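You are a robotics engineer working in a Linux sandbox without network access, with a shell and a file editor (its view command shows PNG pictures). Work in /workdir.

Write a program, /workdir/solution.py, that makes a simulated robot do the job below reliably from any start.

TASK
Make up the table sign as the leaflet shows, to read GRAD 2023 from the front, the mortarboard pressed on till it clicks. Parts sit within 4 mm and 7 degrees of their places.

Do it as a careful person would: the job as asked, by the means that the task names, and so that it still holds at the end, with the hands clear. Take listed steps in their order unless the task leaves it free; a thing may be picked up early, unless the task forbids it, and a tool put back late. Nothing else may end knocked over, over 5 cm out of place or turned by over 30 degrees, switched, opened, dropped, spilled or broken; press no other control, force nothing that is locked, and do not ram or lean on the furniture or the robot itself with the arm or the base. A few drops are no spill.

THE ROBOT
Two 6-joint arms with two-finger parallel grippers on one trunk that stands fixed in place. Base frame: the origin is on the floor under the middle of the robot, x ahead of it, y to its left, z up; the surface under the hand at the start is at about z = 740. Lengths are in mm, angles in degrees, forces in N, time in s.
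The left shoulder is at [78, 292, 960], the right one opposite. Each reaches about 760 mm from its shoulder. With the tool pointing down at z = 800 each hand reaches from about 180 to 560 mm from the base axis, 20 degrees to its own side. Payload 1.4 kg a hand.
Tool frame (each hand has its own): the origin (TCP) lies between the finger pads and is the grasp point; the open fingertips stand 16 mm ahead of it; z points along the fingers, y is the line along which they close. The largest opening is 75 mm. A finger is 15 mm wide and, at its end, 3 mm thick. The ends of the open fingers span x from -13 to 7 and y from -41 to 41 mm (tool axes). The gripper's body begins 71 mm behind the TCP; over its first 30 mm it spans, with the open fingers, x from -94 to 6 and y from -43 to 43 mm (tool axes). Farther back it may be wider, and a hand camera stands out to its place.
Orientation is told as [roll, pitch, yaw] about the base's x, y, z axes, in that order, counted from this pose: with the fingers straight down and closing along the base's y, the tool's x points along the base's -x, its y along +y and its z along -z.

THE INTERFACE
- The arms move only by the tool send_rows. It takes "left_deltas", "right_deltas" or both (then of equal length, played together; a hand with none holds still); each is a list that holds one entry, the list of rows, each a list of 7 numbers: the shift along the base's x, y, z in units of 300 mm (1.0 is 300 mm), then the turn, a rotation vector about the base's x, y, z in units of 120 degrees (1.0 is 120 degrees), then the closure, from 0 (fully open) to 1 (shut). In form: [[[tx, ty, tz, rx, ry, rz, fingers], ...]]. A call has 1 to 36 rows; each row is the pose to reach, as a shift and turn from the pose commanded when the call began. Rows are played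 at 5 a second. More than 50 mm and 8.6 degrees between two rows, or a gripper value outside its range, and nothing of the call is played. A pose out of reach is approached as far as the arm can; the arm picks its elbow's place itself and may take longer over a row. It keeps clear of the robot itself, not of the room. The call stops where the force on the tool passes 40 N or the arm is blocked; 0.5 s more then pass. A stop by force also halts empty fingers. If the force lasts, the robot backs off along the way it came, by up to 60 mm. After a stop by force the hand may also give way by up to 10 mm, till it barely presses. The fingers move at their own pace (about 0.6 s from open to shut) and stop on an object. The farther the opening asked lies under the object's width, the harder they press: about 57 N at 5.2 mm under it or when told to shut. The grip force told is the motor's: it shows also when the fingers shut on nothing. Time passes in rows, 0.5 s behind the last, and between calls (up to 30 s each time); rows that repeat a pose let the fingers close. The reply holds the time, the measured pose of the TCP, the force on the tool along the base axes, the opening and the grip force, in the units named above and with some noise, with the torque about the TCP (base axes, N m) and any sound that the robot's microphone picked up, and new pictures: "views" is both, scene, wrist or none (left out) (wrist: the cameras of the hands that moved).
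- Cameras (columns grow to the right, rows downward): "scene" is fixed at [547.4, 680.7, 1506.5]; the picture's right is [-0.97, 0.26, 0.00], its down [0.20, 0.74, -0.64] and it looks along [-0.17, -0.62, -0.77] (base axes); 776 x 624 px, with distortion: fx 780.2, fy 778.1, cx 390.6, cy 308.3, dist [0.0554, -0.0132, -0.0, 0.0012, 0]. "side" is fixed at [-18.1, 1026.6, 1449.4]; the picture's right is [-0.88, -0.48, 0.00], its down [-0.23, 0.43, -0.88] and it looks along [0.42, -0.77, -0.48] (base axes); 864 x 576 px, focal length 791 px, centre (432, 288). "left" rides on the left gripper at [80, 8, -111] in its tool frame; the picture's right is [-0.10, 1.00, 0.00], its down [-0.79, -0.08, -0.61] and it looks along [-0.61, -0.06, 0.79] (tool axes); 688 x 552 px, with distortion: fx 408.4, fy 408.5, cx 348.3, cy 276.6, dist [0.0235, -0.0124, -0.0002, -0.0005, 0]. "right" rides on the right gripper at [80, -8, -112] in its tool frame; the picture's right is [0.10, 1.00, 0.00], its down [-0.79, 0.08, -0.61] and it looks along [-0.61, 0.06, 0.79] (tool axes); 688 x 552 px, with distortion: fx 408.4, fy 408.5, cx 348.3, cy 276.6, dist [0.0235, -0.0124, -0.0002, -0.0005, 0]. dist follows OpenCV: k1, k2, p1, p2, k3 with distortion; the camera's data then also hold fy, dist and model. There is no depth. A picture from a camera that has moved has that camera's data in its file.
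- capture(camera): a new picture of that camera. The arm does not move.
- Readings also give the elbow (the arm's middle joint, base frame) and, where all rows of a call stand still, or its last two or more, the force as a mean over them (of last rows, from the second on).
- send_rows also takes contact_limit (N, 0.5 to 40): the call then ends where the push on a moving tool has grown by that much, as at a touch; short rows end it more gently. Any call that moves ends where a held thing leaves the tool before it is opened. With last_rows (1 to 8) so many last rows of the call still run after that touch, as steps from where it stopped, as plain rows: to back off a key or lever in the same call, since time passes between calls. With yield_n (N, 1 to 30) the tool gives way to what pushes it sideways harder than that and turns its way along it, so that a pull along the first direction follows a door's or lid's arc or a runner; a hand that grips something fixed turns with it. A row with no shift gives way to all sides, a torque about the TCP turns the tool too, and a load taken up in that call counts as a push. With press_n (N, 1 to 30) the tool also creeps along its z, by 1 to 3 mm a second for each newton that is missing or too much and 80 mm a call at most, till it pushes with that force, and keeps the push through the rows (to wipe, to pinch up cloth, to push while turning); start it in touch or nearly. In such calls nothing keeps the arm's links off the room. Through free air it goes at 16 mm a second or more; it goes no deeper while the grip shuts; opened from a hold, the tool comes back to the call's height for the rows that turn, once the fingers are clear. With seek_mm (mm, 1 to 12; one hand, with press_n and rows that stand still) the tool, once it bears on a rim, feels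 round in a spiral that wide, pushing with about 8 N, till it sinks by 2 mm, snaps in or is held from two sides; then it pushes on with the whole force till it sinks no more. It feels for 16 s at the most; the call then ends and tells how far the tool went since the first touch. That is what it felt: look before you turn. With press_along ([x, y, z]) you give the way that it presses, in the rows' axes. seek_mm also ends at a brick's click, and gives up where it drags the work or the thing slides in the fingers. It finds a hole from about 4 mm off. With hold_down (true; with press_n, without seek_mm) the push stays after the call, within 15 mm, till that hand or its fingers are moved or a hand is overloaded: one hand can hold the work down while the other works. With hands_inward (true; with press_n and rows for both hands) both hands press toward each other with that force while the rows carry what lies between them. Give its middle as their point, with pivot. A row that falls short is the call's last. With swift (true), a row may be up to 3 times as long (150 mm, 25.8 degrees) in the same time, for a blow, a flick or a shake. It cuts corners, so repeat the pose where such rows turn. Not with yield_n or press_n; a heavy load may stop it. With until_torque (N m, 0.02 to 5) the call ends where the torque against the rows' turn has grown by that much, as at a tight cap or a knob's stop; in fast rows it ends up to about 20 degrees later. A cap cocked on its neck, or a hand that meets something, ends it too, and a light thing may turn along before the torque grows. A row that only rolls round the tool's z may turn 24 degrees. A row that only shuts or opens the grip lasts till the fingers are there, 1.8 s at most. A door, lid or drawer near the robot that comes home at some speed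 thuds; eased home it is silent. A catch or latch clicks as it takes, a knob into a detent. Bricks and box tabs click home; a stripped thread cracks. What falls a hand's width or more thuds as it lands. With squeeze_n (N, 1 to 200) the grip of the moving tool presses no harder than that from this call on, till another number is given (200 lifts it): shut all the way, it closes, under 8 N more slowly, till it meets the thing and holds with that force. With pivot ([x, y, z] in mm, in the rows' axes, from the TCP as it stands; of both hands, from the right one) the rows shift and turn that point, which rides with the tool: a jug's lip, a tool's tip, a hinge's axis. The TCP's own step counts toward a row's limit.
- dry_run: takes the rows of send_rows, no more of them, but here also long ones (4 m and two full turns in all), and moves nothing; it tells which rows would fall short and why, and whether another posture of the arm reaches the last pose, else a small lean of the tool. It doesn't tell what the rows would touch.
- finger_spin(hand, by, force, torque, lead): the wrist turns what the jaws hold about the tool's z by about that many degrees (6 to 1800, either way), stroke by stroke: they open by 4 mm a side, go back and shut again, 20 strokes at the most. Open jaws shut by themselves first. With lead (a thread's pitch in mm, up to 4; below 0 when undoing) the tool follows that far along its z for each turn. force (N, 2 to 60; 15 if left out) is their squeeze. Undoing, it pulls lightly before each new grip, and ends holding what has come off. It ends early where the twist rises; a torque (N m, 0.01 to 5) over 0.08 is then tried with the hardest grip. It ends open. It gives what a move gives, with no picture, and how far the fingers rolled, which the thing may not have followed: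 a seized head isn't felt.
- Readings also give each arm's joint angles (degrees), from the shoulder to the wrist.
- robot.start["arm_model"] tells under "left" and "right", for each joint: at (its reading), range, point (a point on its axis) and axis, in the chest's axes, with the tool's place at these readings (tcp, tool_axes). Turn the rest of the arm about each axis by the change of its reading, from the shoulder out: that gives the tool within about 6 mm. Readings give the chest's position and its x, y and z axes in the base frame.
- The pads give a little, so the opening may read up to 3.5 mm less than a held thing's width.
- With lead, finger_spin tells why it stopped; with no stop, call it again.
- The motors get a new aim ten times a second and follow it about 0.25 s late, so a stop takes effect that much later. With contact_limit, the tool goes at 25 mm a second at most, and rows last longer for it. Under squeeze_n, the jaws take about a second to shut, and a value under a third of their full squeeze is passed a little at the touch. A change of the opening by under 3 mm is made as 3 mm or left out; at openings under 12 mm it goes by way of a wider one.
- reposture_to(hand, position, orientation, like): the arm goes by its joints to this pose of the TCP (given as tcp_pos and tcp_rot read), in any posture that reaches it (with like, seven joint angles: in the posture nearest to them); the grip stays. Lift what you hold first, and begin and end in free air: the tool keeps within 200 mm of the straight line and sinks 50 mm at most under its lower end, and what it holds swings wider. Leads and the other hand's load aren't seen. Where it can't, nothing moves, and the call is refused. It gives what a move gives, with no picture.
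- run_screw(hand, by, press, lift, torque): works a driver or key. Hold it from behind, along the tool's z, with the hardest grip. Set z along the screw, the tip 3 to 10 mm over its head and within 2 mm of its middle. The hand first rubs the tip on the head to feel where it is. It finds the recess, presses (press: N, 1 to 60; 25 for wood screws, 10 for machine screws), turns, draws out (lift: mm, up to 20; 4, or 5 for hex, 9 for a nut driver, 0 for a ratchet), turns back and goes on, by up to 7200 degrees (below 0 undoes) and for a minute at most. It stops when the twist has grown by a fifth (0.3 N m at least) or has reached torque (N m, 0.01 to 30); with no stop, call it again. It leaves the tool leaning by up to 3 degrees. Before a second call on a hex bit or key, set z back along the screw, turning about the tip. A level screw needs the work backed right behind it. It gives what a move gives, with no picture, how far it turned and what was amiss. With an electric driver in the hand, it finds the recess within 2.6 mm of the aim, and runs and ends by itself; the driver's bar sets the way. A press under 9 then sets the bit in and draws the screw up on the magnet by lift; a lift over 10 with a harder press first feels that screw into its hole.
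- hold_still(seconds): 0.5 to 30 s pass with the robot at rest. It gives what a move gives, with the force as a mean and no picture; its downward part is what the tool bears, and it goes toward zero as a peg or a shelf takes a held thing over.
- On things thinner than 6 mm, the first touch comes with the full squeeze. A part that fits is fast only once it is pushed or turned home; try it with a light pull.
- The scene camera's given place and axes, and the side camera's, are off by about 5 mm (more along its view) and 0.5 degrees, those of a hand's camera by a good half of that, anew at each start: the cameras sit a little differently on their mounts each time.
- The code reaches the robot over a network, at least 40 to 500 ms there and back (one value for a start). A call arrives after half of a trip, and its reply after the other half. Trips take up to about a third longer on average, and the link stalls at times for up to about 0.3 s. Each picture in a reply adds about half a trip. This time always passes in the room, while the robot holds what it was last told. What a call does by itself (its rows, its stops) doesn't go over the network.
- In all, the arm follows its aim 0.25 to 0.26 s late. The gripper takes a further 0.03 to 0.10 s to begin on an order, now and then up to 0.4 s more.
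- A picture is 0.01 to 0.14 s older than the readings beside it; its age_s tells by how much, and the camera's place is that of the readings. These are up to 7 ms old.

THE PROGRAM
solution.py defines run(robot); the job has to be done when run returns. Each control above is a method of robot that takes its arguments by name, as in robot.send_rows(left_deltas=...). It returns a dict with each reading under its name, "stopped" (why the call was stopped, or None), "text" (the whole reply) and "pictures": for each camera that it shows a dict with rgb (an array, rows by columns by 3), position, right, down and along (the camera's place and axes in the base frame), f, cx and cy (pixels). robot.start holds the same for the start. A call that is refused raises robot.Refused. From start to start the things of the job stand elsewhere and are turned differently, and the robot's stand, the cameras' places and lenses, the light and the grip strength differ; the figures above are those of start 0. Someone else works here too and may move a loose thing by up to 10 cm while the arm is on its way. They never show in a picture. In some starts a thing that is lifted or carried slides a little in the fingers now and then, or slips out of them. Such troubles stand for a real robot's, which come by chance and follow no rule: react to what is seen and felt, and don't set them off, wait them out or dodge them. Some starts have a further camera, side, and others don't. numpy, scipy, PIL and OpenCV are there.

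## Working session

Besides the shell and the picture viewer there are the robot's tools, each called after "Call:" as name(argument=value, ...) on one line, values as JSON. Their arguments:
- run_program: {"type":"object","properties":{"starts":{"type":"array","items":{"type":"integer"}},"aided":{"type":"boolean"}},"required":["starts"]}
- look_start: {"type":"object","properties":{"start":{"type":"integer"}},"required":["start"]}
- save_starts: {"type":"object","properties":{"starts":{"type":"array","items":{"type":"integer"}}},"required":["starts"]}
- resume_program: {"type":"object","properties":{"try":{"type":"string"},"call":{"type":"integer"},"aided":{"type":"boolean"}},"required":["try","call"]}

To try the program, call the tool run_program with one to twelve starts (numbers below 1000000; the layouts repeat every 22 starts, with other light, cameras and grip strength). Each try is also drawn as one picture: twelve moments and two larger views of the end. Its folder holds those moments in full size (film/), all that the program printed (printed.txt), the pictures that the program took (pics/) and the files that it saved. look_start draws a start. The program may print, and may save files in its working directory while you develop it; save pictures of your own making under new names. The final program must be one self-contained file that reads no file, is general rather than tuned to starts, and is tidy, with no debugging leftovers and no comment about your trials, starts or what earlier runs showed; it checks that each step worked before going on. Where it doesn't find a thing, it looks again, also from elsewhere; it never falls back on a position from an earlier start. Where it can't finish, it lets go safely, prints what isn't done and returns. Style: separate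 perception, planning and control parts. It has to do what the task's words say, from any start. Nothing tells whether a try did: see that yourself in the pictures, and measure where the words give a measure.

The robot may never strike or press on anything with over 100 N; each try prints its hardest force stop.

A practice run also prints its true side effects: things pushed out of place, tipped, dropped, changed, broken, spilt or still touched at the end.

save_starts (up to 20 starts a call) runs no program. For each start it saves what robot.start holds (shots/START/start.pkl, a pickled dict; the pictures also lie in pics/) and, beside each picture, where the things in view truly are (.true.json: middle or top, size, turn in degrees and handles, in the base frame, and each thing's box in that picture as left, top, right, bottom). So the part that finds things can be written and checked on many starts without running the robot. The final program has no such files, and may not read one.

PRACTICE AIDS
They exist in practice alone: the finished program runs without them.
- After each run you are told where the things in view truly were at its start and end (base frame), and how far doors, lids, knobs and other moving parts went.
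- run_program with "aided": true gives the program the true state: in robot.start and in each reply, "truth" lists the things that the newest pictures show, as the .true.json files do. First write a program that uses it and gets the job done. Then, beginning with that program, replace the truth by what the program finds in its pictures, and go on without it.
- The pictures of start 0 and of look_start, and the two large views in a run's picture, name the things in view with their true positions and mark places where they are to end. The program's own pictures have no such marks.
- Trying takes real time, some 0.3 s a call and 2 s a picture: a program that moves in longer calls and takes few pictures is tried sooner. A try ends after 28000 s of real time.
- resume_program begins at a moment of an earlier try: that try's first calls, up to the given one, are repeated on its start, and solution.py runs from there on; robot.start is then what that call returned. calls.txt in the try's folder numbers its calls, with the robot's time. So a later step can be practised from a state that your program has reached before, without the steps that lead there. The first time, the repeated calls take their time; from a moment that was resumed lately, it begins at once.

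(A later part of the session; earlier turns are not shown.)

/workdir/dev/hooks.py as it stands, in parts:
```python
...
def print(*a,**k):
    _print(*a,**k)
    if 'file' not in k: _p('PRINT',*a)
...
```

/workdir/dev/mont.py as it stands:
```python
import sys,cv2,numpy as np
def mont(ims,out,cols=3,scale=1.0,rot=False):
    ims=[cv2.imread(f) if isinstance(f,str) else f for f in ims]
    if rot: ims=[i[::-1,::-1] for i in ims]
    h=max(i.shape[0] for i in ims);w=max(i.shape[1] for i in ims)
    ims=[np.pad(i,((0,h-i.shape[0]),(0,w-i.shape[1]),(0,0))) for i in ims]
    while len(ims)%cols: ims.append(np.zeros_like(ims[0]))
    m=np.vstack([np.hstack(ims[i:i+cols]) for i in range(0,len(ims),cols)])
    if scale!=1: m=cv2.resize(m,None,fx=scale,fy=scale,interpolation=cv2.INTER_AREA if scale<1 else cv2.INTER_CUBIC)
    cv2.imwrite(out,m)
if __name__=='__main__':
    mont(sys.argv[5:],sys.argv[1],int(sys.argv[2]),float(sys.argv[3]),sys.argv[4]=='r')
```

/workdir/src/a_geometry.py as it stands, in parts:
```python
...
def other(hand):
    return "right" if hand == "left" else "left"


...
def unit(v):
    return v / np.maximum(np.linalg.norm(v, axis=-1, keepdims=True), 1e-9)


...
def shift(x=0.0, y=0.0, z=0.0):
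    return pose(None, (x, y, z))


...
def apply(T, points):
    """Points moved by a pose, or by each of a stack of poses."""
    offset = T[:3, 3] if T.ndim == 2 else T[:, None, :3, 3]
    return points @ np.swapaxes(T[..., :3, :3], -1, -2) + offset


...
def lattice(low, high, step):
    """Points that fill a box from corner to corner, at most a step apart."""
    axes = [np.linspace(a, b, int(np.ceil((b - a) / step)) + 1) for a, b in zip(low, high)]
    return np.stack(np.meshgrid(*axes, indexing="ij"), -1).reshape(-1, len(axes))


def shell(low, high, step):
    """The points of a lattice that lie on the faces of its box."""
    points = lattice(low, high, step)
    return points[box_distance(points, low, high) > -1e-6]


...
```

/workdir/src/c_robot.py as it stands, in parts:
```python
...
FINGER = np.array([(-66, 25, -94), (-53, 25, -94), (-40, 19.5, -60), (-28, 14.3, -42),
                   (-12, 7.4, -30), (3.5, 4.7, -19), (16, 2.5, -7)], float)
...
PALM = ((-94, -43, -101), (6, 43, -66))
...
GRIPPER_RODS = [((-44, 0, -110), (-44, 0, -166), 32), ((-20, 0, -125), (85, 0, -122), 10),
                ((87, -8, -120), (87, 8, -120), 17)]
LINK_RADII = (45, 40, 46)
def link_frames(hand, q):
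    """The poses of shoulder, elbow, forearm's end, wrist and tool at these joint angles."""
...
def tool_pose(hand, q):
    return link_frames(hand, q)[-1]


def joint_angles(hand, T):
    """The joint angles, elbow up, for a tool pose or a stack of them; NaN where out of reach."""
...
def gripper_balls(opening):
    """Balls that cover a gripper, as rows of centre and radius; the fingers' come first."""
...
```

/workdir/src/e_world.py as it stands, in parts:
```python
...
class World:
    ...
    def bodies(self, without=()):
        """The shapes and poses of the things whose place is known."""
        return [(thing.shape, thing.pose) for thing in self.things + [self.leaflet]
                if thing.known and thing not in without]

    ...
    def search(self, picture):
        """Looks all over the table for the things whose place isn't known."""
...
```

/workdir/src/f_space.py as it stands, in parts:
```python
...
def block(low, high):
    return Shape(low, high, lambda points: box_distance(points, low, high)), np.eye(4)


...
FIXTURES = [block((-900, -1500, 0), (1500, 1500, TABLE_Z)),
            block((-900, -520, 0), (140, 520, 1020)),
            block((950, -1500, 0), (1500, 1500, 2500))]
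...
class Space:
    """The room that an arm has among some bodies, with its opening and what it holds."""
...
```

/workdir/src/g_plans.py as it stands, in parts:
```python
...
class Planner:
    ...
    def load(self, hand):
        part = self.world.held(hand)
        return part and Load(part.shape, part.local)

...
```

```bash
cd /workdir; cat dev/ex_guard.py; cat dev/lib.py | head -60; python3 -c "
import pickle
d=pickle.load(open('runs/011_start0/guard.pkl','rb'))
print(len(d))
for x in d[:6]: print(x[0],x[1],len(x[2]),x[3],x[4][:400])
for x in d[-6:]: print(x[0],x[1],len(x[2]),x[3],x[4][:400])
"
```

```text
import pickle,re
def run(robot):
    rng=np.random.default_rng(0);out=[]
    def go(h,T):
        robot.reposture_to(hand=h,position=T[:3,3].tolist(),orientation=Rotation.from_matrix((T@DOWN)[:3,:3]).as_euler('xyz',degrees=True).tolist())
    def rnd(lo,hi):
        return shift(*rng.uniform(lo,hi))@rot_z(rng.uniform(-150,150))@rot_y(-rng.uniform(-40,65))@rot_x(rng.uniform(-50,50))@DOWN
    def probe(h,base,T,d,oq,kind):
        q0=joint_angles(h,base);q1=joint_angles(h,T)
        Ts=[tool_pose(h,q0+(q1-q0)*s) for s in np.linspace(0,1,7)[1:]]+[shift(*(d*k*6))@T for k in range(1,31)]
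        ok=joint_room(joint_angles(h,np.array(Ts)))>3
        n=36 if ok.all() else ok.argmin()
        if n<20: return False
        Ts=Ts[:n];st=np.array([difference(t,base) for t in Ts])
        try: r=robot.dry_run(**{h+'_deltas':[np.c_[st[:,:3]/300,st[:,3:]/120,np.zeros(n)].tolist()]})
        except robot.Refused as e: return False
        out.append((kind,h,np.array(Ts),oq,r['text']));return True
    P={h:tool_pose(h,PARKED) for h in HANDS}
    for h in HANDS: go(h,P[h])
    for h in HANDS:
        n=0
        while n<110: n+=probe(h,P[h],rnd((290,-420,755),(340,420,1000)),-X,PARKED,'body')
    for k in range(8):
        h=HANDS[k%2];o=other(h)
        while True:
            T=rnd((350,-80,900),(450,80,960))
            if joint_room(joint_angles(o,T))>15 and T[2,2]<-0.5: break
        go(h,P[h]);go(o,T);n=0;oq=joint_angles(o,T)
        while n<35:
            S=rnd(T[:3,3]+(-100,side_of(h)*240-20,-60),T[:3,3]+(100,side_of(h)*240+20,120))
            n+=probe(h,P[h],S,unit(T[:3,3]+rng.uniform(-50,50,3)+(0,0,40)-S[:3,3]),oq,'arm')
        go(o,P[o])
    pickle.dump(out,open('guard.pkl','wb'));print(out[3][-1][:700])
import glob as _g,os as _o
_o.environ.setdefault('OPENBLAS_NUM_THREADS','1')
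for _f in sorted(_g.glob('/workdir/src/*.py')): exec(compile(open(_f).read(),_f,'exec'))
import sys,pickle,json,time
sys.path.insert(0,'/workdir/dev')
from mont import mont
np.set_printoptions(precision=2,suppress=True,linewidth=220)
KIND={'sign plinth':'plinth','mortarboard':'cap','g-shaped letter':'G','r-shaped letter':'R','a-shaped letter':'A','d-shaped letter':'D','two-shaped numeral':'2','zero-shaped numeral':'0','three-shaped numeral':'3'}
def true_things(s):
    out={}
    for f in _g.glob(f'/workdir/shots/{s}/pics/*.true.json'):
        for t in json.load(open(f))['things']:
            if t['name'] not in KIND: continue
            k=KIND[t['name']];sh=shape_of(k);x,y=t['centre'][:2];T=sh.resting(rot_z(t['yaw'])@sh.rests[0],x,y)
            if k=='cap': T=T@shift(0,2,0)
            out[k,x,y]=(k,T)
    return list(out.values())
def draw(world,pic,scale=1.5,gamma=0.7,seen=None):
    im=(255*(pic.rgb[...,::-1]/255.)**gamma).astype(np.uint8);im[pic.screen>0,2]//=2
    im=cv2.resize(im,None,fx=scale,fy=scale,interpolation=cv2.INTER_CUBIC)
    back=inverse(world.cameras[pic.camera].pose)
    def dot(p,c): cv2.circle(im,tuple(np.round(((p+0.5)*scale-0.5)*16).astype(int)),10,c,-1,cv2.LINE_AA,4)
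    for t in world.things:
        if not t.known: continue
        T=back@t.pose;o=visible_outline(pic,t.shape,T,world._screens(pic,[t]))
        if len(o.points)==0: continue
        px,n,_=project_outline(pic,o,T);off,w=nearest_edges(pic,px,n,1.5)
        for p,ok in zip(px,(w>0)&(abs(off)<0.8)): dot(p,(0,255,0) if ok else (0,0,255))
    if world.leaflet.known:
        P=apply(back@world.leaflet.pose@rot_y(30),shell((0,-210,0),(0,210,297),6));P=P[pic.shows(P)]
        L=apply(inverse(back@world.leaflet.pose@rot_y(30)),P);P=P[(abs(L[:,1])>209)|(L[:,2]<1)|(L[:,2]>296)]
        for p in pic.project(P): dot(p,(255,0,255))
    return im
500
body left 36 [-20.  -5. 100.  78.  90. -20.] left hand would fall short: row 17, 18, 19, 20, 21, 22, 23, 24, 25, 26, 27, 28, 29, 30, 31, 32, 33, 34, 35, 36 (row 17: the arm would meet the robot's body; short by 9.0 mm and 0.0 degrees; no clear posture reaches the last pose from here)
body left 36 [-20.  -5. 100.  78.  90. -20.] left hand would fall short: row 15, 16, 17, 18, 19, 20, 21, 22, 23, 24, 25, 26, 27, 28, 29, 30, 31, 32, 33, 34, 35, 36 (row 15: the arm would meet the robot's body; short by 6.0 mm and 0.0 degrees; no clear posture reaches the last pose from here)
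body left 20 [-20.  -5. 100.  78.  90. -20.] every row is in reach
body left 36 [-20.  -5. 100.  78.  90. -20.] left hand would fall short: row 18, 19, 20, 21, 22, 23, 24, 25, 26, 27, 28, 29, 30, 31, 32, 33, 34, 35, 36 (row 18: the arm would meet the robot's body; short by 4.0 mm and 0.0 degrees; no clear posture reaches the last pose from here)
body left 36 [-20.  -5. 100.  78.  90. -20.] left hand would fall short: row 34, 35, 36 (row 34: the arm would meet the robot's body; short by 8.0 mm and 0.0 degrees; no clear posture reaches the last pose from here; it does with the tool turned by [-13.0, 0.0, -7.0] degrees about the base axes)
body left 36 [-20.  -5. 100.  78.  90. -20.] left hand would fall short: row 31, 32, 33, 34, 35, 36 (row 31: the arm would meet the robot's body; short by 5.0 mm and 0.0 degrees; no clear posture reaches the last pose from here)
arm right 32 [ 55.63535476  24.68544282  93.84164795  57.3600916  111.86729304
 -89.77133452] right hand would fall short: row 17, 18, 19, 20, 21, 22, 23, 24, 25, 26, 27, 28, 29, 30, 31, 32 (row 17: the arm would meet the other arm; short by 6.0 mm and 0.0 degrees; no clear posture reaches the last pose from here; it does with the tool turned by [15.0, 26.0, -4.0] degrees about the base axes)
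arm right 36 [ 55.63535476  24.68544282  93.84164795  57.3600916  111.86729304
 -89.77133452] right hand would fall short: row 26, 27, 28, 29, 30, 31, 32, 33, 34, 35, 36 (row 26: the arm would meet the other arm; short by 7.0 mm and 0.0 degrees; no clear posture reaches the last pose from here; it does with the tool turned by [1.0, 17.0, 25.0] degrees about the base axes)
arm right 36 [ 55.63535476  24.68544282  93.84164795  57.3600916  111.86729304
 -89.77133452] right hand would fall short: row 11, 12, 13, 14, 15, 16, 17, 18, 19, 20, 21, 22, 23, 24, 25, 26, 27, 28, 29, 30, 31, 32, 33, 34, 35, 36 (row 11: the arm would meet the other arm; short by 8.0 mm and 0.0 degrees; no clear posture reaches the last pose from here)
arm right 36 [ 55.63535476  24.68544282  93.84164795  57.3600916  111.86729304
 -89.77133452] right hand would fall short: row 15, 16, 17, 18, 19, 20, 21, 22, 23, 24, 25, 26, 27, 28, 29, 30, 31, 32, 33, 34, 35, 36 (row 15: the arm would meet the other arm; short by 6.0 mm and 0.0 degrees; no clear posture reaches the last pose from here)
arm right 36 [ 55.63535476  24.68544282  93.84164795  57.3600916  111.86729304
 -89.77133452] right hand would fall short: row 24, 25, 26, 27, 28, 29, 30, 31, 32, 33, 34, 35, 36 (row 24: the arm would meet the other arm; short by 7.0 mm and 0.0 degrees; no clear posture reaches the last pose from here; it does with the tool turned by [-1.0, 29.0, 9.0] degrees about the base axes)
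arm right 36 [ 55.63535476  24.68544282  93.84164795  57.3600916  111.86729304
 -89.77133452] right hand would fall short: row 25, 26, 27, 28, 29, 30, 31, 32, 33, 34, 35, 36 (row 25: the arm would meet the other arm; short by 7.0 mm and 0.0 degrees; no clear posture reaches the last pose from here; it does with the tool turned by [-4.0, 12.0, 8.0] degrees about the base axes)
```

```bash
cd /workdir; cat > dev/t_guard.py <<'EOF'
exec(open('/workdir/dev/lib.py').read())
import re
d=pickle.load(open('/workdir/runs/011_start0/guard.pkl','rb'))
rows=[]
for kind,h,Ts,oq,txt in d:
    m=re.search(r"\(row (\d+): ([^;]*); short by ([\d.]+)",txt)
    if not m: rows.append((kind,h,Ts[-1],oq,'free',Ts));continue
    r=int(m[1])
    if r<=7: continue
    dirn=unit(Ts[-1][:3,3]-Ts[-2][:3,3])
    rows.append((kind,h,shift(*(-dirn*float(m[3])))@Ts[r-1],oq,m[2],Ts))
print(collections.Counter((r[0],r[4]) for r in rows))
pickle.dump(rows,open('/workdir/dev/guard_rows.pkl','wb'))
for kind,h,T,oq,why,Ts in rows:
    if kind=='body' and 'body' in why:
        q=joint_angles(h,T);F=link_frames(h,q)
        b=gripper_balls(75);P=apply(T,b[:,:3]);i=np.argmin(P[:,0]-b[:,3])
        print(h[0],'tcp',T[:3,3].round(),'z',T[:3,2],'minx ball',P[i].round(),b[i].round(),'wrist',F[3][:3,3].round(),'end',F[2][:3,3].round())
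EOF
python3 dev/t_guard.py | cut -c1-230 | head -130
```

```text
Counter({('body', "the arm would meet the robot's body"): 150, ('arm', 'free'): 134, ('arm', 'the arm would meet the other arm'): 130, ('body', 'free'): 59, ('body', 'the arm would meet the other arm'): 2})
l tcp [ 265. -193.  765.] z [-0.06 -0.85 -0.53] minx ball [ 163. -165.  831.] [-94. -62. -53.   0.] wrist [250. -70. 884.] end [222. -17. 928.]
l tcp [257. -65. 762.] z [ 0.05 -0.55 -0.83] minx ball [164. -88. 851.] [-94. -62. -66.   0.] wrist [235.  -9. 923.] end [216.  25. 986.]
l tcp [244. 382. 877.] z [ 0.55  0.6  -0.59] minx ball [105. 346. 917.] [  87.    8. -120.   17.] wrist [190. 267. 994.] end [ 151.  277. 1056.]
l tcp [137. 397. 973.] z [ 0.43  0.21 -0.88] minx ball [  61.  405. 1127.] [ -44.    0. -166.   32.] wrist [  61.  405. 1127.] end [  61.  387. 1199.]
l tcp [185. 356. 820.] z [-0.06  0.69 -0.73] minx ball [106. 262. 903.] [  87.    8. -120.   17.] wrist [237. 251. 946.] end [ 260.  244. 1016.]
l tcp [317.  51. 826.] z [ 0.73 -0.11 -0.68] minx ball [174.  83. 843.] [  87.   -8. -120.   17.] wrist [224.  56. 970.] end [ 200.   92. 1030.]
l tcp [201. 344. 766.] z [-0.55 -0.01 -0.84] minx ball [159. 346. 774.] [-7. 40. 16.  0.] wrist [287. 390. 908.] end [323. 404. 971.]
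l tcp [179. 400. 945.] z [ 0.41  0.46 -0.79] minx ball [  78.  414. 1053.] [  87.   -8. -120.   17.] wrist [ 134.  288. 1067.] end [ 106.  293. 1136.]
l tcp [159. 345. 893.] z [-0.33 -0.09 -0.94] minx ball [ 120.  330. 1035.] [  87.    8. -120.   17.] wrist [ 251.  376. 1034.] end [ 274.  386. 1104.]
l tcp [207.  75. 833.] z [-0.53 -0.4  -0.74] minx ball [164.  76. 842.] [ -7. -40.  16.   0.] wrist [293. 105. 979.] end [ 305.   96. 1052.]
l tcp [154. 389. 951.] z [ 0.71  0.11 -0.69] minx ball [  7. 390. 973.] [  87.    8. -120.   17.] wrist [  66.  368. 1097.] end [  64.  350. 1169.]
l tcp [259. 348. 771.] z [ 0.29  0.06 -0.95] minx ball [164. 425. 815.] [-94.  62. -66.   0.] wrist [202. 381. 930.] end [ 183.  371. 1001.]
l tcp [257. 236. 874.] z [ 0.28 -0.84 -0.46] minx ball [167. 354. 864.] [  87.   -8. -120.   17.] wrist [234. 365. 985.] end [ 238.  367. 1059.]
l tcp [276. 305. 893.] z [ 0.55 -0.71 -0.44] minx ball [154. 388. 878.] [  87.   -8. -120.   17.] wrist [ 209.  421. 1002.] end [ 211.  422. 1076.]
l tcp [ 291. -253.  880.] z [ 0.62 -0.31 -0.72] minx ball [ 156. -226.  983.] [ -44.    0. -166.   32.] wrist [ 156. -226.  984.] end [ 150. -189. 1048.]
l tcp [177. 209. 913.] z [ 0.04 -0.56 -0.83] minx ball [112. 256. 957.] [  7.  62. -66.   0.] wrist [ 183.  337. 1027.] end [ 194.  340. 1101.]
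l tcp [199. -62. 765.] z [-0.58 -0.7  -0.43] minx ball [157. -56. 776.] [ -7. -40.  16.   0.] wrist [294.  32. 874.] end [279.  50. 944.]
l tcp [324. 271. 851.] z [ 0.73  0.19 -0.65] minx ball [176. 266. 868.] [  87.    8. -120.   17.] wrist [232. 234. 992.] end [ 184.  253. 1045.]
l tcp [202. 219. 782.] z [-0.07  0.19 -0.98] minx ball [137. 149. 896.] [  87.    8. -120.   17.] wrist [249. 213. 947.] end [ 259.  209. 1020.]
l tcp [164. 164. 925.] z [ 0.27 -0.85 -0.45] minx ball [  85.  161. 1029.] [-94. -62. -66.   0.] wrist [ 118.  285. 1039.] end [  66.  298. 1089.]
l tcp [176. 287. 874.] z [-0.25 -0.54 -0.8 ] minx ball [122. 368. 986.] [  87.    8. -120.   17.] wrist [260. 371. 998.] end [ 292.  382. 1064.]
l tcp [171. 289. 921.] z [ 0.34 -0.13 -0.93] minx ball [  62.  351. 1002.] [  87.   -8. -120.   17.] wrist [ 146.  285. 1091.] end [ 120.  290. 1160.]
l tcp [121. 230. 956.] z [-0.32 -0.25 -0.91] minx ball [  82.  297. 1083.] [  87.   -8. -120.   17.] wrist [ 212.  249. 1101.] end [ 228.  244. 1173.]
l tcp [183.  65. 884.] z [ 0.52 -0.08 -0.85] minx ball [ 60. 121. 945.] [  87.   -8. -120.   17.] wrist [ 125.   50. 1046.] end [ 120.   67. 1118.]
l tcp [203. 230. 878.] z [ 0.14  0.14 -0.98] minx ball [124. 135. 920.] [-94. -62. -66.   0.] wrist [ 176.  163. 1034.] end [ 176.  162. 1108.]
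l tcp [ 175. -155.  879.] z [ 0.69 -0.28 -0.66] minx ball [  29. -147.  904.] [  87.    8. -120.   17.] wrist [  91.  -91. 1015.] end [  89.  -57. 1081.]
l tcp [199. -23. 808.] z [-0.45 -0.09 -0.89] minx ball [164. -49. 810.] [  7. -40.  16.   0.] wrist [304. -37. 943.] end [ 313.  -49. 1016.]
l tcp [222. 142. 757.] z [-0.22 -0.05 -0.97] minx ball [164.  58. 828.] [-94. -62. -53.   0.] wrist [254. 107. 922.] end [260. 101. 995.]
l tcp [ 150. -104.  876.] z [ 0.53 -0.62 -0.58] minx ball [ 23. -27. 886.] [  87.   -8. -120.   17.] wrist [  93.   -5. 1005.] end [  87.   51. 1053.]
l tcp [219. 248. 836.] z [ 0.1  -0.58 -0.81] minx ball [150. 279. 888.] [  7. -62. -66.   0.] wrist [211. 311. 996.] end [ 206.  310. 1070.]
l tcp [207.  98. 821.] z [-0.02  0.55 -0.83] minx ball [138.  72. 950.] [  87.   -8. -120.   17.] wrist [245. -17. 944.] end [ 264.  -50. 1008.]
l tcp [181. 229. 941.] z [-0.31 -0.48 -0.82] minx ball [120. 334. 967.] [-94.  62. -53.   0.] wrist [ 224.  348. 1058.] end [ 257.  357. 1123.]
l tcp [ 217. -124.  861.] z [ 0.22 -0.87 -0.45] minx ball [142. -83. 891.] [  7. -62. -66.   0.] wrist [190.   2. 974.] end [ 164.   62. 1008.]
l tcp [170. 229. 759.] z [-0.44  0.32 -0.84] minx ball [144. 171. 893.] [  87.    8. -120.   17.] wrist [281. 189. 884.] end [317. 171. 946.]
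l tcp [173. 212. 876.] z [-0.14 -0.66 -0.74] minx ball [103. 315. 869.] [-94.  62. -53.   0.] wrist [189. 355. 971.] end [ 220.  368. 1037.]
l tcp [ 238. -209.  806.] z [ 0.46 -0.3  -0.84] minx ball [ 112. -219.  884.] [  87.    8. -120.   17.] wrist [ 196. -133.  955.] end [ 186. -101. 1021.]
l tcp [241. 302. 886.] z [ 0.64 -0.03 -0.77] minx ball [103. 342. 926.] [  87.   -8. -120.   17.] wrist [ 163.  286. 1038.] end [ 116.  293. 1095.]
l tcp [159. 288. 896.] z [ 0.14  0.64 -0.75] minx ball [ 57. 210. 970.] [  87.    8. -120.   17.] wrist [ 179.  184. 1033.] end [ 201.  163. 1100.]
l tcp [181. 287. 879.] z [-0.36  0.11 -0.93] minx ball [101. 240. 962.] [-94. -62. -53.   0.] wrist [ 216.  234. 1038.] end [ 242.  223. 1107.]
l tcp [294. 297. 799.] z [ 0.38  0.41 -0.83] minx ball [168. 266. 871.] [  87.    8. -120.   17.] wrist [272. 224. 953.] end [ 255.  230. 1025.]
l tcp [ 269. -274.  850.] z [ 0.61 -0.64 -0.46] minx ball [ 177. -186.  965.] [ -44.    0. -166.   32.] wrist [ 176. -186.  965.] end [ 162. -124. 1003.]
l tcp [203. 173. 889.] z [ 0.07 -0.81 -0.58] minx ball [117. 290. 921.] [  87.   -8. -120.   17.] wrist [ 227.  296. 1006.] end [ 216.  297. 1079.]
l tcp [270. 228. 929.] z [ 0.74  0.21 -0.64] minx ball [127. 253. 959.] [  87.   -8. -120.   17.] wrist [ 172.  165. 1056.] end [ 151.  190. 1123.]
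l tcp [ 189. -130.  892.] z [ 0.13 -0.63 -0.77] minx ball [  69. -108.  939.] [-94. -62. -66.   0.] wrist [ 134.  -51. 1034.] end [ 124.   -4. 1091.]
l tcp [211.   4. 848.] z [ 0.06  0.16 -0.99] minx ball [145. -18. 907.] [  7. -62. -66.   0.] wrist [ 213.  -65. 1006.] end [ 217.  -73. 1079.]
l tcp [247. 371. 782.] z [ 0.35 -0.61 -0.71] minx ball [195. 507. 873.] [ -44.    0. -166.   32.] wrist [195. 508. 873.] end [211. 534. 940.]
l tcp [212. 273. 866.] z [-0.23 -0.38 -0.89] minx ball [116. 323. 929.] [-94.  62. -53.   0.] wrist [ 220.  368. 1010.] end [ 245.  379. 1078.]
l tcp [192. -14. 781.] z [-0.18 -0.69 -0.7 ] minx ball [138.  48. 905.] [  87.    8. -120.   17.] wrist [258. 114. 876.] end [234. 136. 943.]
l tcp [ 213. -215.  770.] z [ 0.1  -0.76 -0.65] minx ball [ 128. -161.  879.] [  87.    8. -120.   17.] wrist [230. -69. 859.] end [207. -19. 908.]
l tcp [ 148. -109.  903.] z [ 0.35  0.16 -0.92] minx ball [  18. -140.  957.] [ -94.  -43. -101.    0.] wrist [  56. -160. 1040.] end [  56. -173. 1112.]
l tcp [ 325. -291.  819.] z [ 0.81 -0.2  -0.55] minx ball [ 177. -307.  826.] [  87.    8. -120.   17.] wrist [ 215. -234.  938.] end [ 203. -191.  997.]
l tcp [173. 366. 770.] z [-0.34  0.27 -0.9 ] minx ball [132. 321. 906.] [  87.    8. -120.   17.] wrist [271. 331. 907.] end [294. 334. 977.]
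l tcp [ 270. -173.  769.] z [ 0.65 -0.11 -0.75] minx ball [ 171. -196.  907.] [ -44.    0. -166.   32.] wrist [ 171. -196.  907.] end [ 166. -173.  978.]
l tcp [168.  90. 763.] z [-0.09 -0.26 -0.96] minx ball [ 92. 130. 884.] [  87.    8. -120.   17.] wrist [227. 133. 919.] end [220. 140. 992.]
l tcp [231. 263. 789.] z [-0.34  0.08 -0.94] minx ball [149. 220. 872.] [-94. -62. -53.   0.] wrist [263. 214. 951.] end [ 286.  204. 1020.]
l tcp [256.  12. 812.] z [ 0.3  -0.05 -0.95] minx ball [164. -70. 858.] [-94. -62. -66.   0.] wrist [200. -23. 971.] end [ 195.  -11. 1044.]
l tcp [231. 236. 928.] z [ 0.46  0.27 -0.85] minx ball [ 107.  251. 1008.] [  87.   -8. -120.   17.] wrist [ 188.  163. 1078.] end [ 182.  171. 1151.]
l tcp [222. 204. 949.] z [ 0.05 -0.72 -0.69] minx ball [112. 273. 965.] [-94.  62. -66.   0.] wrist [ 187.  347. 1037.] end [ 207.  355. 1108.]
l tcp [165. 331. 969.] z [ 0.03 -0.04 -1.  ] minx ball [ 119.  412. 1085.] [  87.   -8. -120.   17.] wrist [ 178.  297. 1137.] end [ 175.  297. 1211.]
l tcp [180. -76. 861.] z [ 0.52 -0.49 -0.7 ] minx ball [ 43. -38. 904.] [  87.   -8. -120.   17.] wrist [ 131.   11. 1001.] end [ 119.   57. 1058.]
l tcp [198. 354. 923.] z [ 0.3   0.49 -0.82] minx ball [112. 244. 973.] [  87.    8. -120.   17.] wrist [ 172.  301. 1085.] end [ 146.  301. 1154.]
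l tcp [281. 348. 801.] z [ 0.49 -0.17 -0.86] minx ball [181. 411. 926.] [ -44.    0. -166.   32.] wrist [181. 411. 926.] end [166. 398. 997.]
l tcp [ 196. -103.  880.] z [ 0.25 -0.35 -0.9 ] minx ball [ 100. -119.  992.] [  87.    8. -120.   17.] wrist [ 185.  -14. 1026.] end [ 173.   15. 1093.]
l tcp [286.  11. 760.] z [ 0.6   0.31 -0.74] minx ball [191. -83. 869.] [ -44.    0. -166.   32.] wrist [191. -83. 869.] end [194. -93. 942.]
l tcp [277. 225. 977.] z [ 0.84 -0.16 -0.52] minx ball [134. 262. 965.] [  87.   -8. -120.   17.] wrist [ 158.  239. 1100.] end [ 105.  272. 1140.]
l tcp [ 260. -325.  763.] z [ 0.48 -0.56 -0.67] minx ball [ 156. -221.  779.] [  87.   -8. -120.   17.] wrist [ 201. -252.  907.] end [ 188. -201.  960.]
l tcp [262. 180. 791.] z [ 0.03  0.4  -0.92] minx ball [164. 100. 826.] [-94. -62. -66.   0.] wrist [239.  77. 928.] end [253.  60. 998.]
l tcp [182.  79. 805.] z [-0.14  0.42 -0.9 ] minx ball [115.  40. 931.] [  87.   -8. -120.   17.] wrist [248.   1. 943.] end [ 265.  -26. 1010.]
l tcp [162. 407. 903.] z [ 0.35  0.17 -0.92] minx ball [ 40. 443. 936.] [-94.  62. -66.   0.] wrist [  81.  416. 1054.] end [  78.  398. 1126.]
l tcp [122.  89. 919.] z [-0.05 -0.89 -0.46] minx ball [ 64. 133. 958.] [  7. -62. -53.   0.] wrist [ 145.  217. 1032.] end [ 104.  257. 1078.]
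l tcp [254. 289. 865.] z [ 0.63  0.16 -0.76] minx ball [113. 257. 899.] [  87.    8. -120.   17.] wrist [ 180.  272. 1020.] end [ 136.  282. 1079.]
l tcp [238. 290. 827.] z [ 0.25 -0.58 -0.78] minx ball [127. 325. 920.] [  87.    8. -120.   17.] wrist [235. 406. 954.] end [ 242.  410. 1027.]
l tcp [250. -18. 762.] z [ 0.1  -0.74 -0.67] minx ball [164. -30. 860.] [-94. -62. -66.   0.] wrist [225.  74. 904.] end [194. 116. 957.]
l tcp [178. -68. 852.] z [-0.23 -0.3  -0.93] minx ball [120. -24. 982.] [  87.    8. -120.   17.] wrist [258. -18. 996.] end [ 253.   -9. 1069.]
l tcp [201. 212. 823.] z [-0.55  0.2  -0.81] minx ball [164. 232. 834.] [ 7. 40. 16.  0.] wrist [317. 214. 950.] end [ 358.  200. 1010.]
l tcp [235.  49. 759.] z [-0.2  -0.63 -0.75] minx ball [176. 151. 849.] [  87.   -8. -120.   17.] wrist [309. 138. 887.] end [295. 148. 959.]
l tcp [ 211. -251.  847.] z [-0.28 -0.84 -0.47] minx ball [ 129. -206.  929.] [-94. -62. -53.   0.] wrist [ 237. -124.  960.] end [ 213.  -68. 1003.]
l tcp [274. 371. 903.] z [ 0.8  -0.06 -0.6 ] minx ball [128. 417. 982.] [ -44.    0. -166.   32.] wrist [128. 417. 982.] end [ 109.  385. 1046.]
r tcp [234.  42. 779.] z [-0.25  0.02 -0.97] minx ball [164. 113. 854.] [-94.  62. -53.   0.] wrist [263.  80. 944.] end [ 267.   87. 1018.]
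r tcp [221. 213. 783.] z [-0.43  0.62 -0.66] minx ball [152. 188. 884.] [-94.  62. -53.   0.] wrist [272. 132. 926.] end [256.  99. 991.]
r tcp [ 221. -378.  957.] z [-0.08 -0.69 -0.72] minx ball [ 115. -319.  985.] [-94.  62. -53.   0.] wrist [ 203. -239. 1057.] end [ 232. -226. 1124.]
r tcp [ 232. -413.  770.] z [ 0.2   0.51 -0.83] minx ball [ 159. -530.  824.] [  87.    8. -120.   17.] wrist [ 220. -468.  932.] end [ 234. -482. 1004.]
r tcp [290. 137. 781.] z [ 0.42  0.01 -0.91] minx ball [172.  92. 858.] [  87.    8. -120.   17.] wrist [254. 161. 947.] end [ 248.  148. 1020.]
r tcp [ 200. -363.  879.] z [ 0.04  0.52 -0.85] minx ball [ 134. -370. 1012.] [  87.   -8. -120.   17.] wrist [ 220. -479. 1004.] end [ 240. -501. 1072.]
r tcp [181. -63. 822.] z [-0.03 -0.34 -0.94] minx ball [ 98. -30. 940.] [  87.    8. -120.   17.] wrist [229.   2. 974.] end [ 240.   22. 1045.]
r tcp [ 203. -125.  796.] z [ 0.27 -0.67 -0.69] minx ball [ 88. -72. 874.] [  87.    8. -120.   17.] wrist [199.   3. 911.] end [217.  42. 971.]
r tcp [ 177. -136.  795.] z [-0.37  0.16 -0.92] minx ball [ 141. -151.  938.] [  87.   -8. -120.   17.] wrist [ 279. -169.  930.] end [ 294. -159. 1002.]
r tcp [211.  -2. 843.] z [-0.16  0.78 -0.61] minx ball [135. -10. 941.] [-94.  62. -53.   0.] wrist [ 226. -107.  979.] end [ 196. -142. 1037.]
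r tcp [ 234. -132.  801.] z [ 0.12  0.44 -0.89] minx ball [ 164. -149.  857.] [  7.  62. -66.   0.] wrist [ 225. -167.  969.] end [ 203. -185. 1037.]
r tcp [248. -52. 811.] z [ 0.41  0.64 -0.65] minx ball [ 166. -175.  823.] [  87.    8. -120.   17.] wrist [ 192. -133.  953.] end [ 158. -177. 1001.]
r tcp [195.  18. 809.] z [-0.61  0.46 -0.64] minx ball [164.  41. 830.] [ 7. 40. 16.  0.] wrist [327. -27. 910.] end [335. -19. 983.]
r tcp [ 251. -338.  924.] z [ 0.49  0.19 -0.85] minx ball [ 116. -353.  983.] [  87.   -8. -120.   17.] wrist [ 207. -378. 1085.] end [ 182. -365. 1154.]
r tcp [ 186. -276.  913.] z [ 0.03 -0.16 -0.99] minx ball [ 117. -175.  961.] [-94.  62. -66.   0.] wrist [ 179. -205. 1069.] end [ 184. -201. 1143.]
r tcp [189. -49. 846.] z [ 0.46  0.38 -0.8 ] minx ball [  61. -106.  895.] [  87.    8. -120.   17.] wrist [ 148. -103. 1004.] end [ 131. -140. 1066.]
r tcp [ 216. -243.  858.] z [ 0.38  0.31 -0.87] minx ball [ 160. -255. 1020.] [ -44.    0. -166.   32.] wrist [ 160. -255. 1020.] end [ 128. -269. 1085.]
r tcp [ 192. -161.  803.] z [ 0.13 -0.22 -0.97] minx ball [  90. -148.  911.] [  87.    8. -120.   17.] wrist [ 213. -114.  967.] end [ 217. -109. 1041.]
r tcp [184.   0. 869.] z [ 0.08  0.31 -0.95] minx ball [ 89. -17. 982.] [  87.   -8. -120.   17.] wrist [ 213.  -65. 1026.] end [ 200.  -84. 1096.]
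r tcp [ 206. -378.  913.] z [ 0.67  0.03 -0.74] minx ball [  95. -427. 1034.] [ -44.    0. -166.   32.] wrist [  95. -427. 1034.] end [  91. -414. 1107.]
r tcp [ 162. -117.  930.] z [ 0.74 -0.25 -0.63] minx ball [  36.  -37. 1015.] [ -44.    0. -166.   32.] wrist [  35.  -37. 1015.] end [  32.   -4. 1081.]
r tcp [198.  66. 787.] z [-0.1   0.81 -0.57] minx ball [138. -10. 899.] [  87.   -8. -120.   17.] wrist [250. -81. 859.] end [ 217. -120.  912.]
r tcp [ 168. -320.  775.] z [-0.46 -0.33 -0.83] minx ball [ 145. -261.  909.] [  87.    8. -120.   17.] wrist [ 283. -272.  893.] end [ 320. -268.  957.]
r tcp [214. 149. 823.] z [-0.22  0.79 -0.57] minx ball [154. 145. 932.] [-94.  62. -53.   0.] wrist [245.  43. 954.] end [ 220.   -4. 1005.]
r tcp [200. 235. 826.] z [-0.01  0.68 -0.73] minx ball [123. 181. 941.] [  87.   -8. -120.   17.] wrist [240. 106. 932.] end [221.  62. 989.]
r tcp [211. -43. 840.] z [ 0.03  0.03 -1.  ] minx ball [ 163. -122.  957.] [  87.    8. -120.   17.] wrist [ 224.   -8. 1008.] end [ 223.  -10. 1082.]
r tcp [211. 184. 830.] z [-0.15  0.55 -0.82] minx ball [156. 153. 883.] [  7.  62. -53.   0.] wrist [242. 130. 990.] end [ 228.   97. 1055.]
r tcp [114. 163. 966.] z [ 0.83  0.22 -0.51] minx ball [-34. 166. 961.] [  87.    8. -120.   17.] wrist [   0.  116. 1086.] end [   2.  102. 1159.]
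r tcp [ 156. -115.  948.] z [ 0.91 -0.09 -0.41] minx ball [  23.  -88. 1053.] [ -44.    0. -166.   32.] wrist [  23.  -88. 1054.] end [  17.  -50. 1117.]
r tcp [ 229. -341.  845.] z [-0.36 -0.68 -0.63] minx ball [ 163. -235.  852.] [-94.  62. -53.   0.] wrist [ 275. -195.  923.] end [ 322. -172.  976.]
r tcp [ 138. -380.  886.] z [-0.43 -0.02 -0.9 ] minx ball [  95. -380.  889.] [  7. -40.  16.   0.] wrist [ 216. -420. 1034.] end [ 236. -435. 1104.]
r tcp [ 204. -187.  825.] z [-0.4  -0.33 -0.85] minx ball [ 122. -149.  911.] [-94.  62. -53.   0.] wrist [ 239. -103.  971.] end [ 265.  -75. 1035.]
r tcp [188. -32. 870.] z [ 0.51  0.15 -0.85] minx ball [ 63. -88. 925.] [  87.    8. -120.   17.] wrist [ 134.  -35. 1033.] end [ 127.  -57. 1103.]
r tcp [191. -16. 889.] z [ 0.61 -0.4  -0.69] minx ball [ 65. -36. 964.] [  87.    8. -120.   17.] wrist [ 115.   87. 1005.] end [ 119.  117. 1072.]
r tcp [189. 187. 841.] z [ 0.14  0.67 -0.73] minx ball [ 94.  87. 896.] [  87.    8. -120.   17.] wrist [204.  88. 981.] end [ 187.   41. 1035.]
r tcp [ 210. -203.  852.] z [ 0.08  0.1  -0.99] minx ball [ 142. -214.  912.] [  7. -62. -66.   0.] wrist [ 205. -262. 1014.] end [ 197. -264. 1087.]
r tcp [ 219. -363.  817.] z [ 0.13 -0.4  -0.91] minx ball [ 120. -297.  906.] [  87.   -8. -120.   17.] wrist [ 237. -310.  980.] end [ 225. -309. 1053.]
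r tcp [ 237. -220.  905.] z [ 0.12  0.66 -0.74] minx ball [ 137. -305.  975.] [  87.    8. -120.   17.] wrist [ 258. -325. 1039.] end [ 254. -324. 1113.]
r tcp [ 259. -157.  855.] z [ 0.57 -0.08 -0.82] minx ball [ 160. -101.  984.] [ -44.    0. -166.   32.] wrist [ 160. -101.  984.] end [ 153. -116. 1056.]
r tcp [ 208. -417.  839.] z [-0.58 -0.51 -0.64] minx ball [ 165. -411.  847.] [-7. 40. 16.  0.] wrist [ 298. -296.  921.] end [ 348. -295.  976.]
r tcp [ 198. -155.  921.] z [ 0.71  0.54 -0.44] minx ball [  81. -219. 1029.] [ -44.    0. -166.   32.] wrist [  81. -219. 1029.] end [  65. -280. 1069.]
r tcp [ 207. -192.  836.] z [-0.46  0.17 -0.87] minx ball [ 164. -201.  838.] [  7. -40.  16.   0.] wrist [ 298. -259.  965.] end [ 330. -253. 1032.]
r tcp [ 261. -167.  788.] z [-0.16 -0.55 -0.82] minx ball [ 163. -102.  829.] [-94.  62. -53.   0.] wrist [260. -45. 910.] end [285. -14. 972.]
r tcp [183. -92. 844.] z [ 0.56 -0.09 -0.82] minx ball [ 43. -90. 895.] [  87.   -8. -120.   17.] wrist [ 126.  -75. 1006.] end [ 125.  -81. 1080.]
r tcp [ 255. -262.  890.] z [ 0.76 -0.23 -0.6 ] minx ball [ 131. -263. 1009.] [ -44.    0. -166.   32.] wrist [ 131. -263. 1009.] end [  86. -286. 1063.]
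r tcp [ 192. -292.  998.] z [ 0.47  0.42 -0.78] minx ball [  62. -302. 1068.] [  87.   -8. -120.   17.] wrist [ 149. -385. 1137.] end [ 145. -381. 1211.]
r tcp [ 190. -293.  853.] z [-0.42  0.   -0.91] minx ball [ 166. -269.  997.] [  87.   -8. -120.   17.] wrist [ 298. -310.  986.] end [ 330. -311. 1053.]
r tcp [ 211. -312.  946.] z [ 0.03  0.45 -0.89] minx ball [  97. -354.  996.] [-94. -62. -66.   0.] wrist [ 173. -412. 1080.] end [ 190. -429. 1151.]
r tcp [183. 248. 798.] z [-0.29  0.53 -0.79] minx ball [139. 193. 928.] [  87.   -8. -120.   17.] wrist [270. 151. 910.] end [257. 123. 977.]
r tcp [ 220. -379.  799.] z [ 0.26 -0.23 -0.94] minx ball [ 115. -398.  902.] [  87.    8. -120.   17.] wrist [ 211. -315.  958.] end [ 189. -313. 1029.]
r tcp [252. 195. 866.] z [ 0.37  0.71 -0.59] minx ball [157.  82. 872.] [  87.    8. -120.   17.] wrist [213.  93. 999.] end [ 191.   38. 1043.]
```

```bash
cd /workdir; cat > dev/t_guard2.py <<'EOF'
exec(open('/workdir/dev/lib.py').read())
rows=pickle.load(open('/workdir/dev/guard_rows.pkl','rb'))
class A(Arm):
    def __init__(s,h,q=None):
        super().__init__(h);s.flex=s.flex*0;s.q=q;s.opening=75
        if q is not None: s.read=tool_pose(h,q)
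def gaps(fx,kind,word):
    out=[]
    for k,h,T,oq,why,Ts in rows:
        if k==kind and word in why:
            FIXTURES[:]=fx
            b=A(other(h),oq).bodies() if kind=='arm' else []
            sp=Space(A(h),b,75);out.append((sp.gaps(joint_angles(h,T)[None])[0],h,T,oq))
    return out
old=FIXTURES[1:2]
for name,fx in (('old',old),('new',[block((-900,-560,0),(166,560,880)),block((-900,-520,0),(140,520,1020))]),('new2',[block((-900,-560,0),(166,560,880)),block((-900,200,0),(140,400,1020)),block((-900,-400,0),(140,-200,1020)),block((-900,-100,0),(60,100,1500))])):
    g=gaps(list(fx),'body','body');v=np.array([x[0] for x in g]);print(name,np.percentile(v,[0,10,50,75,90,97,100]))
    f=np.array([x[0] for x in gaps(list(fx),'body','free')]);print('  free',np.percentile(f,[0,10,50,90]))
    if name!='old':
      for x in sorted(g,key=lambda x:-x[0])[:8]:
        F=link_frames(x[1],joint_angles(x[1],x[2]));print('   ',round(x[0]),x[1][0],joint_angles(x[1],x[2]).round(),'tcp',x[2][:3,3].round(),'wrist',F[3][:3,3].round(),'end',F[2][:3,3].round(),'cam',apply(x[2],np.array([87,0,-120.])).round())
g=gaps([],'arm','other arm');v=np.array([x[0] for x in g]);print('arm',np.percentile(v,[0,10,50,75,90,97,100]))
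f=np.array([x[0] for x in gaps([],'arm','free')]);print('  free',np.percentile(f,[0,10,50,90]))
for x in sorted(g,key=lambda x:-x[0])[:25]:
    h=x[1];F=link_frames(h,joint_angles(h,x[2]));G=link_frames(other(h),x[3])
    def pts(F):
        b=gripper_balls(75);names=['g%s'%(list(p[:3].round().astype(int)),) for p in b];P=list(apply(F[-1],b[:,:3]));R=list(b[:,3])
        for i,n in enumerate(('upper','fore','wrist')):
            for s in np.linspace(0,1,9): P.append(F[i][:3,3]*(1-s)+F[i+1][:3,3]*s);R.append(45);names.append(f'{n}{s:.1f}')
        return np.array(P),np.array(R),names
    P,R,N=pts(F);P2,R2,N2=pts(G);D=np.linalg.norm(P[:,None]-P2,axis=-1)-R[:,None]-R2
    i,j=np.unravel_index(D.argmin(),D.shape);print('  ',round(x[0]),round(D.min()),N[i].replace('np.int64',''),N2[j].replace('np.int64',''))
EOF
python3 dev/t_guard2.py
```

```text
old [-138.54  -73.81  -27.37    0.77   16.94   24.05   25.08]
  free [-152.09  -99.03  -59.15  -22.55]
new [-138.54  -73.81  -28.35  -11.48   -5.7    -1.92   -0.92]
  free [-152.09  -99.03  -59.15  -22.55]
    -1 r [  1.  30. 131.  62. 120. -75.] tcp [ 208. -417.  839.] wrist [ 298. -296.  921.] end [ 348. -295.  976.] cam [ 291. -429.  960.]
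    -2 r [ 45.  38. 105.  63.  76. -16.] tcp [ 206. -113.  814.] wrist [303. -54. 943.] end [ 326.  -31. 1009.] cam [ 224. -168.  950.]
    -2 r [ -2.  13. 132.  61.  91.  19.] tcp [ 190. -293.  853.] wrist [ 298. -310.  986.] end [ 330. -311. 1053.] cam [ 168. -262.  996.]
    -2 l [54. 47. 87. 59. 65. 11.] tcp [199. -23. 808.] wrist [304. -37. 943.] end [ 313.  -49. 1016.] cam [192.  45. 940.]
    -2 r [ 46.  44. 101.  44.  40.  -1.] tcp [195.  18. 809.] wrist [327. -27. 910.] end [335. -19. 983.] cam [ 209. -100.  898.]
    -2 r [ 10.  17. 132.  57.  76.  72.] tcp [ 207. -192.  836.] wrist [ 298. -259.  965.] end [ 330. -253. 1032.] cam [ 234. -136.  970.]
    -2 l [ 40.  22. 119.  50.  49. -67.] tcp [207.  75. 833.] wrist [293. 105. 979.] end [ 305.   96. 1052.] cam [276. 199. 878.]
    -2 l [ 19.  27. 123.  65.  91.  70.] tcp [201. 212. 823.] wrist [317. 214. 950.] end [ 358.  200. 1010.] cam [217. 119. 937.]
new2 [-103.78  -46.13  -16.14   -7.62   -4.8    -1.89   -0.92]
  free [-97.46 -69.73 -32.11  -1.75]
    -1 r [  1.  30. 131.  62. 120. -75.] tcp [ 208. -417.  839.] wrist [ 298. -296.  921.] end [ 348. -295.  976.] cam [ 291. -429.  960.]
    -2 r [ 45.  38. 105.  63.  76. -16.] tcp [ 206. -113.  814.] wrist [303. -54. 943.] end [ 326.  -31. 1009.] cam [ 224. -168.  950.]
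    -2 r [ 32.  16. 126.  62.  88.  30.] tcp [ 179. -195.  853.] wrist [ 281. -163.  989.] end [ 307. -147. 1056.] cam [ 142. -171.  995.]
    -2 r [ -2.  13. 132.  61.  91.  19.] tcp [ 190. -293.  853.] wrist [ 298. -310.  986.] end [ 330. -311. 1053.] cam [ 168. -262.  996.]
    -2 l [54. 47. 87. 59. 65. 11.] tcp [199. -23. 808.] wrist [304. -37. 943.] end [ 313.  -49. 1016.] cam [192.  45. 940.]
    -2 r [ 46.  44. 101.  44.  40.  -1.] tcp [195.  18. 809.] wrist [327. -27. 910.] end [335. -19. 983.] cam [ 209. -100.  898.]
    -2 r [ 10.  17. 132.  57.  76.  72.] tcp [ 207. -192.  836.] wrist [ 298. -259.  965.] end [ 330. -253. 1032.] cam [ 234. -136.  970.]
    -2 l [ 58.  28. 105.  39.  69.  62.] tcp [178. -68. 852.] wrist [258. -18. 996.] end [ 253.   -9. 1069.] cam [120. -32. 984.]
arm [-30.67 -15.02   5.53  25.37  30.83  32.54  36.33]
  free [-26.89 -15.15   1.5   30.35]
   36 62 wrist1.0 wrist1.0
   33 50 g[(87), (-8), (-120)] wrist1.0
   33 38 g[(-94), (62), (-66)] g[(-74), (-62), (-66)]
   33 52 g[(-94), (38), (-53)] wrist0.8
   33 52 g[(87), (-8), (-120)] wrist1.0
   32 50 g[(7), (-62), (-66)] wrist1.0
   31 39 g[(7), (-38), (10)] g[(-94), (62), (-53)]
   31 51 g[(87), (8), (-120)] wrist1.0
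   31 44 g[(-7), (40), (16)] g[(-94), (43), (-101)]
   31 53 g[(-94), (62), (-53)] wrist0.8
   31 48 g[(-7), (-40), (16)] g[(-54), (62), (-66)]
   31 47 wrist0.8 g[(87), (8), (-120)]
   31 45 g[(87), (-8), (-120)] wrist1.0
   31 37 g[(-54), (62), (-66)] g[(-94), (-62), (-53)]
   31 44 g[(-33), (62), (-66)] g[(-94), (43), (-101)]
   31 53 g[(7), (42), (4)] wrist1.0
   31 44 g[(87), (-8), (-120)] wrist1.0
   31 51 g[(-94), (-38), (-53)] wrist1.0
   31 35 g[(-74), (-62), (-53)] g[(-94), (43), (-101)]
   31 43 g[(-94), (62), (-53)] g[(-69), (43), (-101)]
   30 51 g[(-94), (-62), (-53)] g[(-94), (43), (-101)]
   30 53 wrist1.0 wrist1.0
   30 48 g[(7), (-62), (-53)] wrist1.0
   30 34 g[(-74), (-62), (-66)] g[(-94), (43), (-101)]
   30 48 wrist1.0 g[(87), (8), (-120)]
```

```bash
cd /workdir; cat > dev/t_guard3.py <<'EOF'
exec(open('/workdir/dev/lib.py').read())
rows=pickle.load(open('/workdir/dev/guard_rows.pkl','rb'))
fin=np.array([(x,s*(37.5+o),z) for z in np.linspace(-66,16,16) for th,bk in [(np.interp(z,FINGER[:,0],FINGER[:,1]),np.interp(z,FINGER[:,0],FINGER[:,2]))] for x in lattice([bk],[7],8)[:,0] for s in(-1,1) for o in (0,th)])
def pts(F):
    T=F[-1];out={}
    out['tip']=(apply(T,fin[fin[:,2]>-25]),0);out['root']=(apply(T,fin[fin[:,2]<=-25]),0)
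    out['palm']=(apply(T,shell(*PALM,10)),0)
    for n,(a,b,r) in zip(('motor','stalk','cam'),GRIPPER_RODS): out[n]=(apply(T,np.linspace(a,b,8)),r)
    for i,n in enumerate(('upper','fore','wrist')): out[n]=(np.linspace(F[i][:3,3],F[i+1][:3,3],20),LINK_RADII[i])
    return out
from scipy.spatial.distance import cdist
names=None;B=[];Fr=[]
for k,h,T,oq,why,Ts in rows:
    if k!='arm': continue
    a=pts(link_frames(h,joint_angles(h,T)));b=pts(link_frames(other(h),oq));names=list(a)
    D=np.array([[cdist(a[i][0],b[j][0]).min()-a[i][1]-b[j][1] for j in names] for i in names]);D=np.minimum(D,D.T)
    (Fr if why=='free' else B).append(D)
B=np.array(B);Fr=np.array(Fr);A=np.r_[B,Fr]
print(names);np.set_printoptions(precision=0)
print('min over all');print(A.min(0));print('3rd');print(np.sort(A,0)[2])
EOF
python3 dev/t_guard3.py
```

```text
['tip', 'root', 'palm', 'motor', 'stalk', 'cam', 'upper', 'fore', 'wrist']
min over all
[[  1.   0.   1.   1.   6.  -3. 215.  84.  28.]
 [  0.   0.   0. -16.  -4. -12. 173.  28. -14.]
 [  1.   0.   1. -13.  -7. -15. 160.  28. -10.]
 [  1. -16. -13.  24. -20. -24. 124.  26.  17.]
 [  6.  -4.  -7. -20.   1.  -9. 164.  22. -10.]
 [ -3. -12. -15. -24.  -9.  -7. 151.  11. -21.]
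 [215. 173. 160. 124. 164. 151. 274.  94.  88.]
 [ 84.  28.  28.  26.  22.  11.  94. -12. -18.]
 [ 28. -14. -10.  17. -10. -21.  88. -18.   4.]]
3rd
[[  1.   1.   1.  13.  28.  26. 251. 100.  38.]
 [  1.   1.   1. -13.  -0.  -6. 190.  45.  -6.]
 [  1.   1.   1.  -5.  -7. -13. 182.  46.  -5.]
 [ 13. -13.  -5.  29. -10. -19. 147.  39.  25.]
 [ 28.  -0.  -7. -10.   9.  -3. 168.  44.  -6.]
 [ 26.  -6. -13. -19.  -3.  -4. 156.  30. -16.]
 [251. 190. 182. 147. 168. 156. 318. 137. 130.]
 [100.  45.  46.  39.  44.  30. 137.  25.  18.]
 [ 38.  -6.  -5.  25.  -6. -16. 130.  18.  12.]]
```

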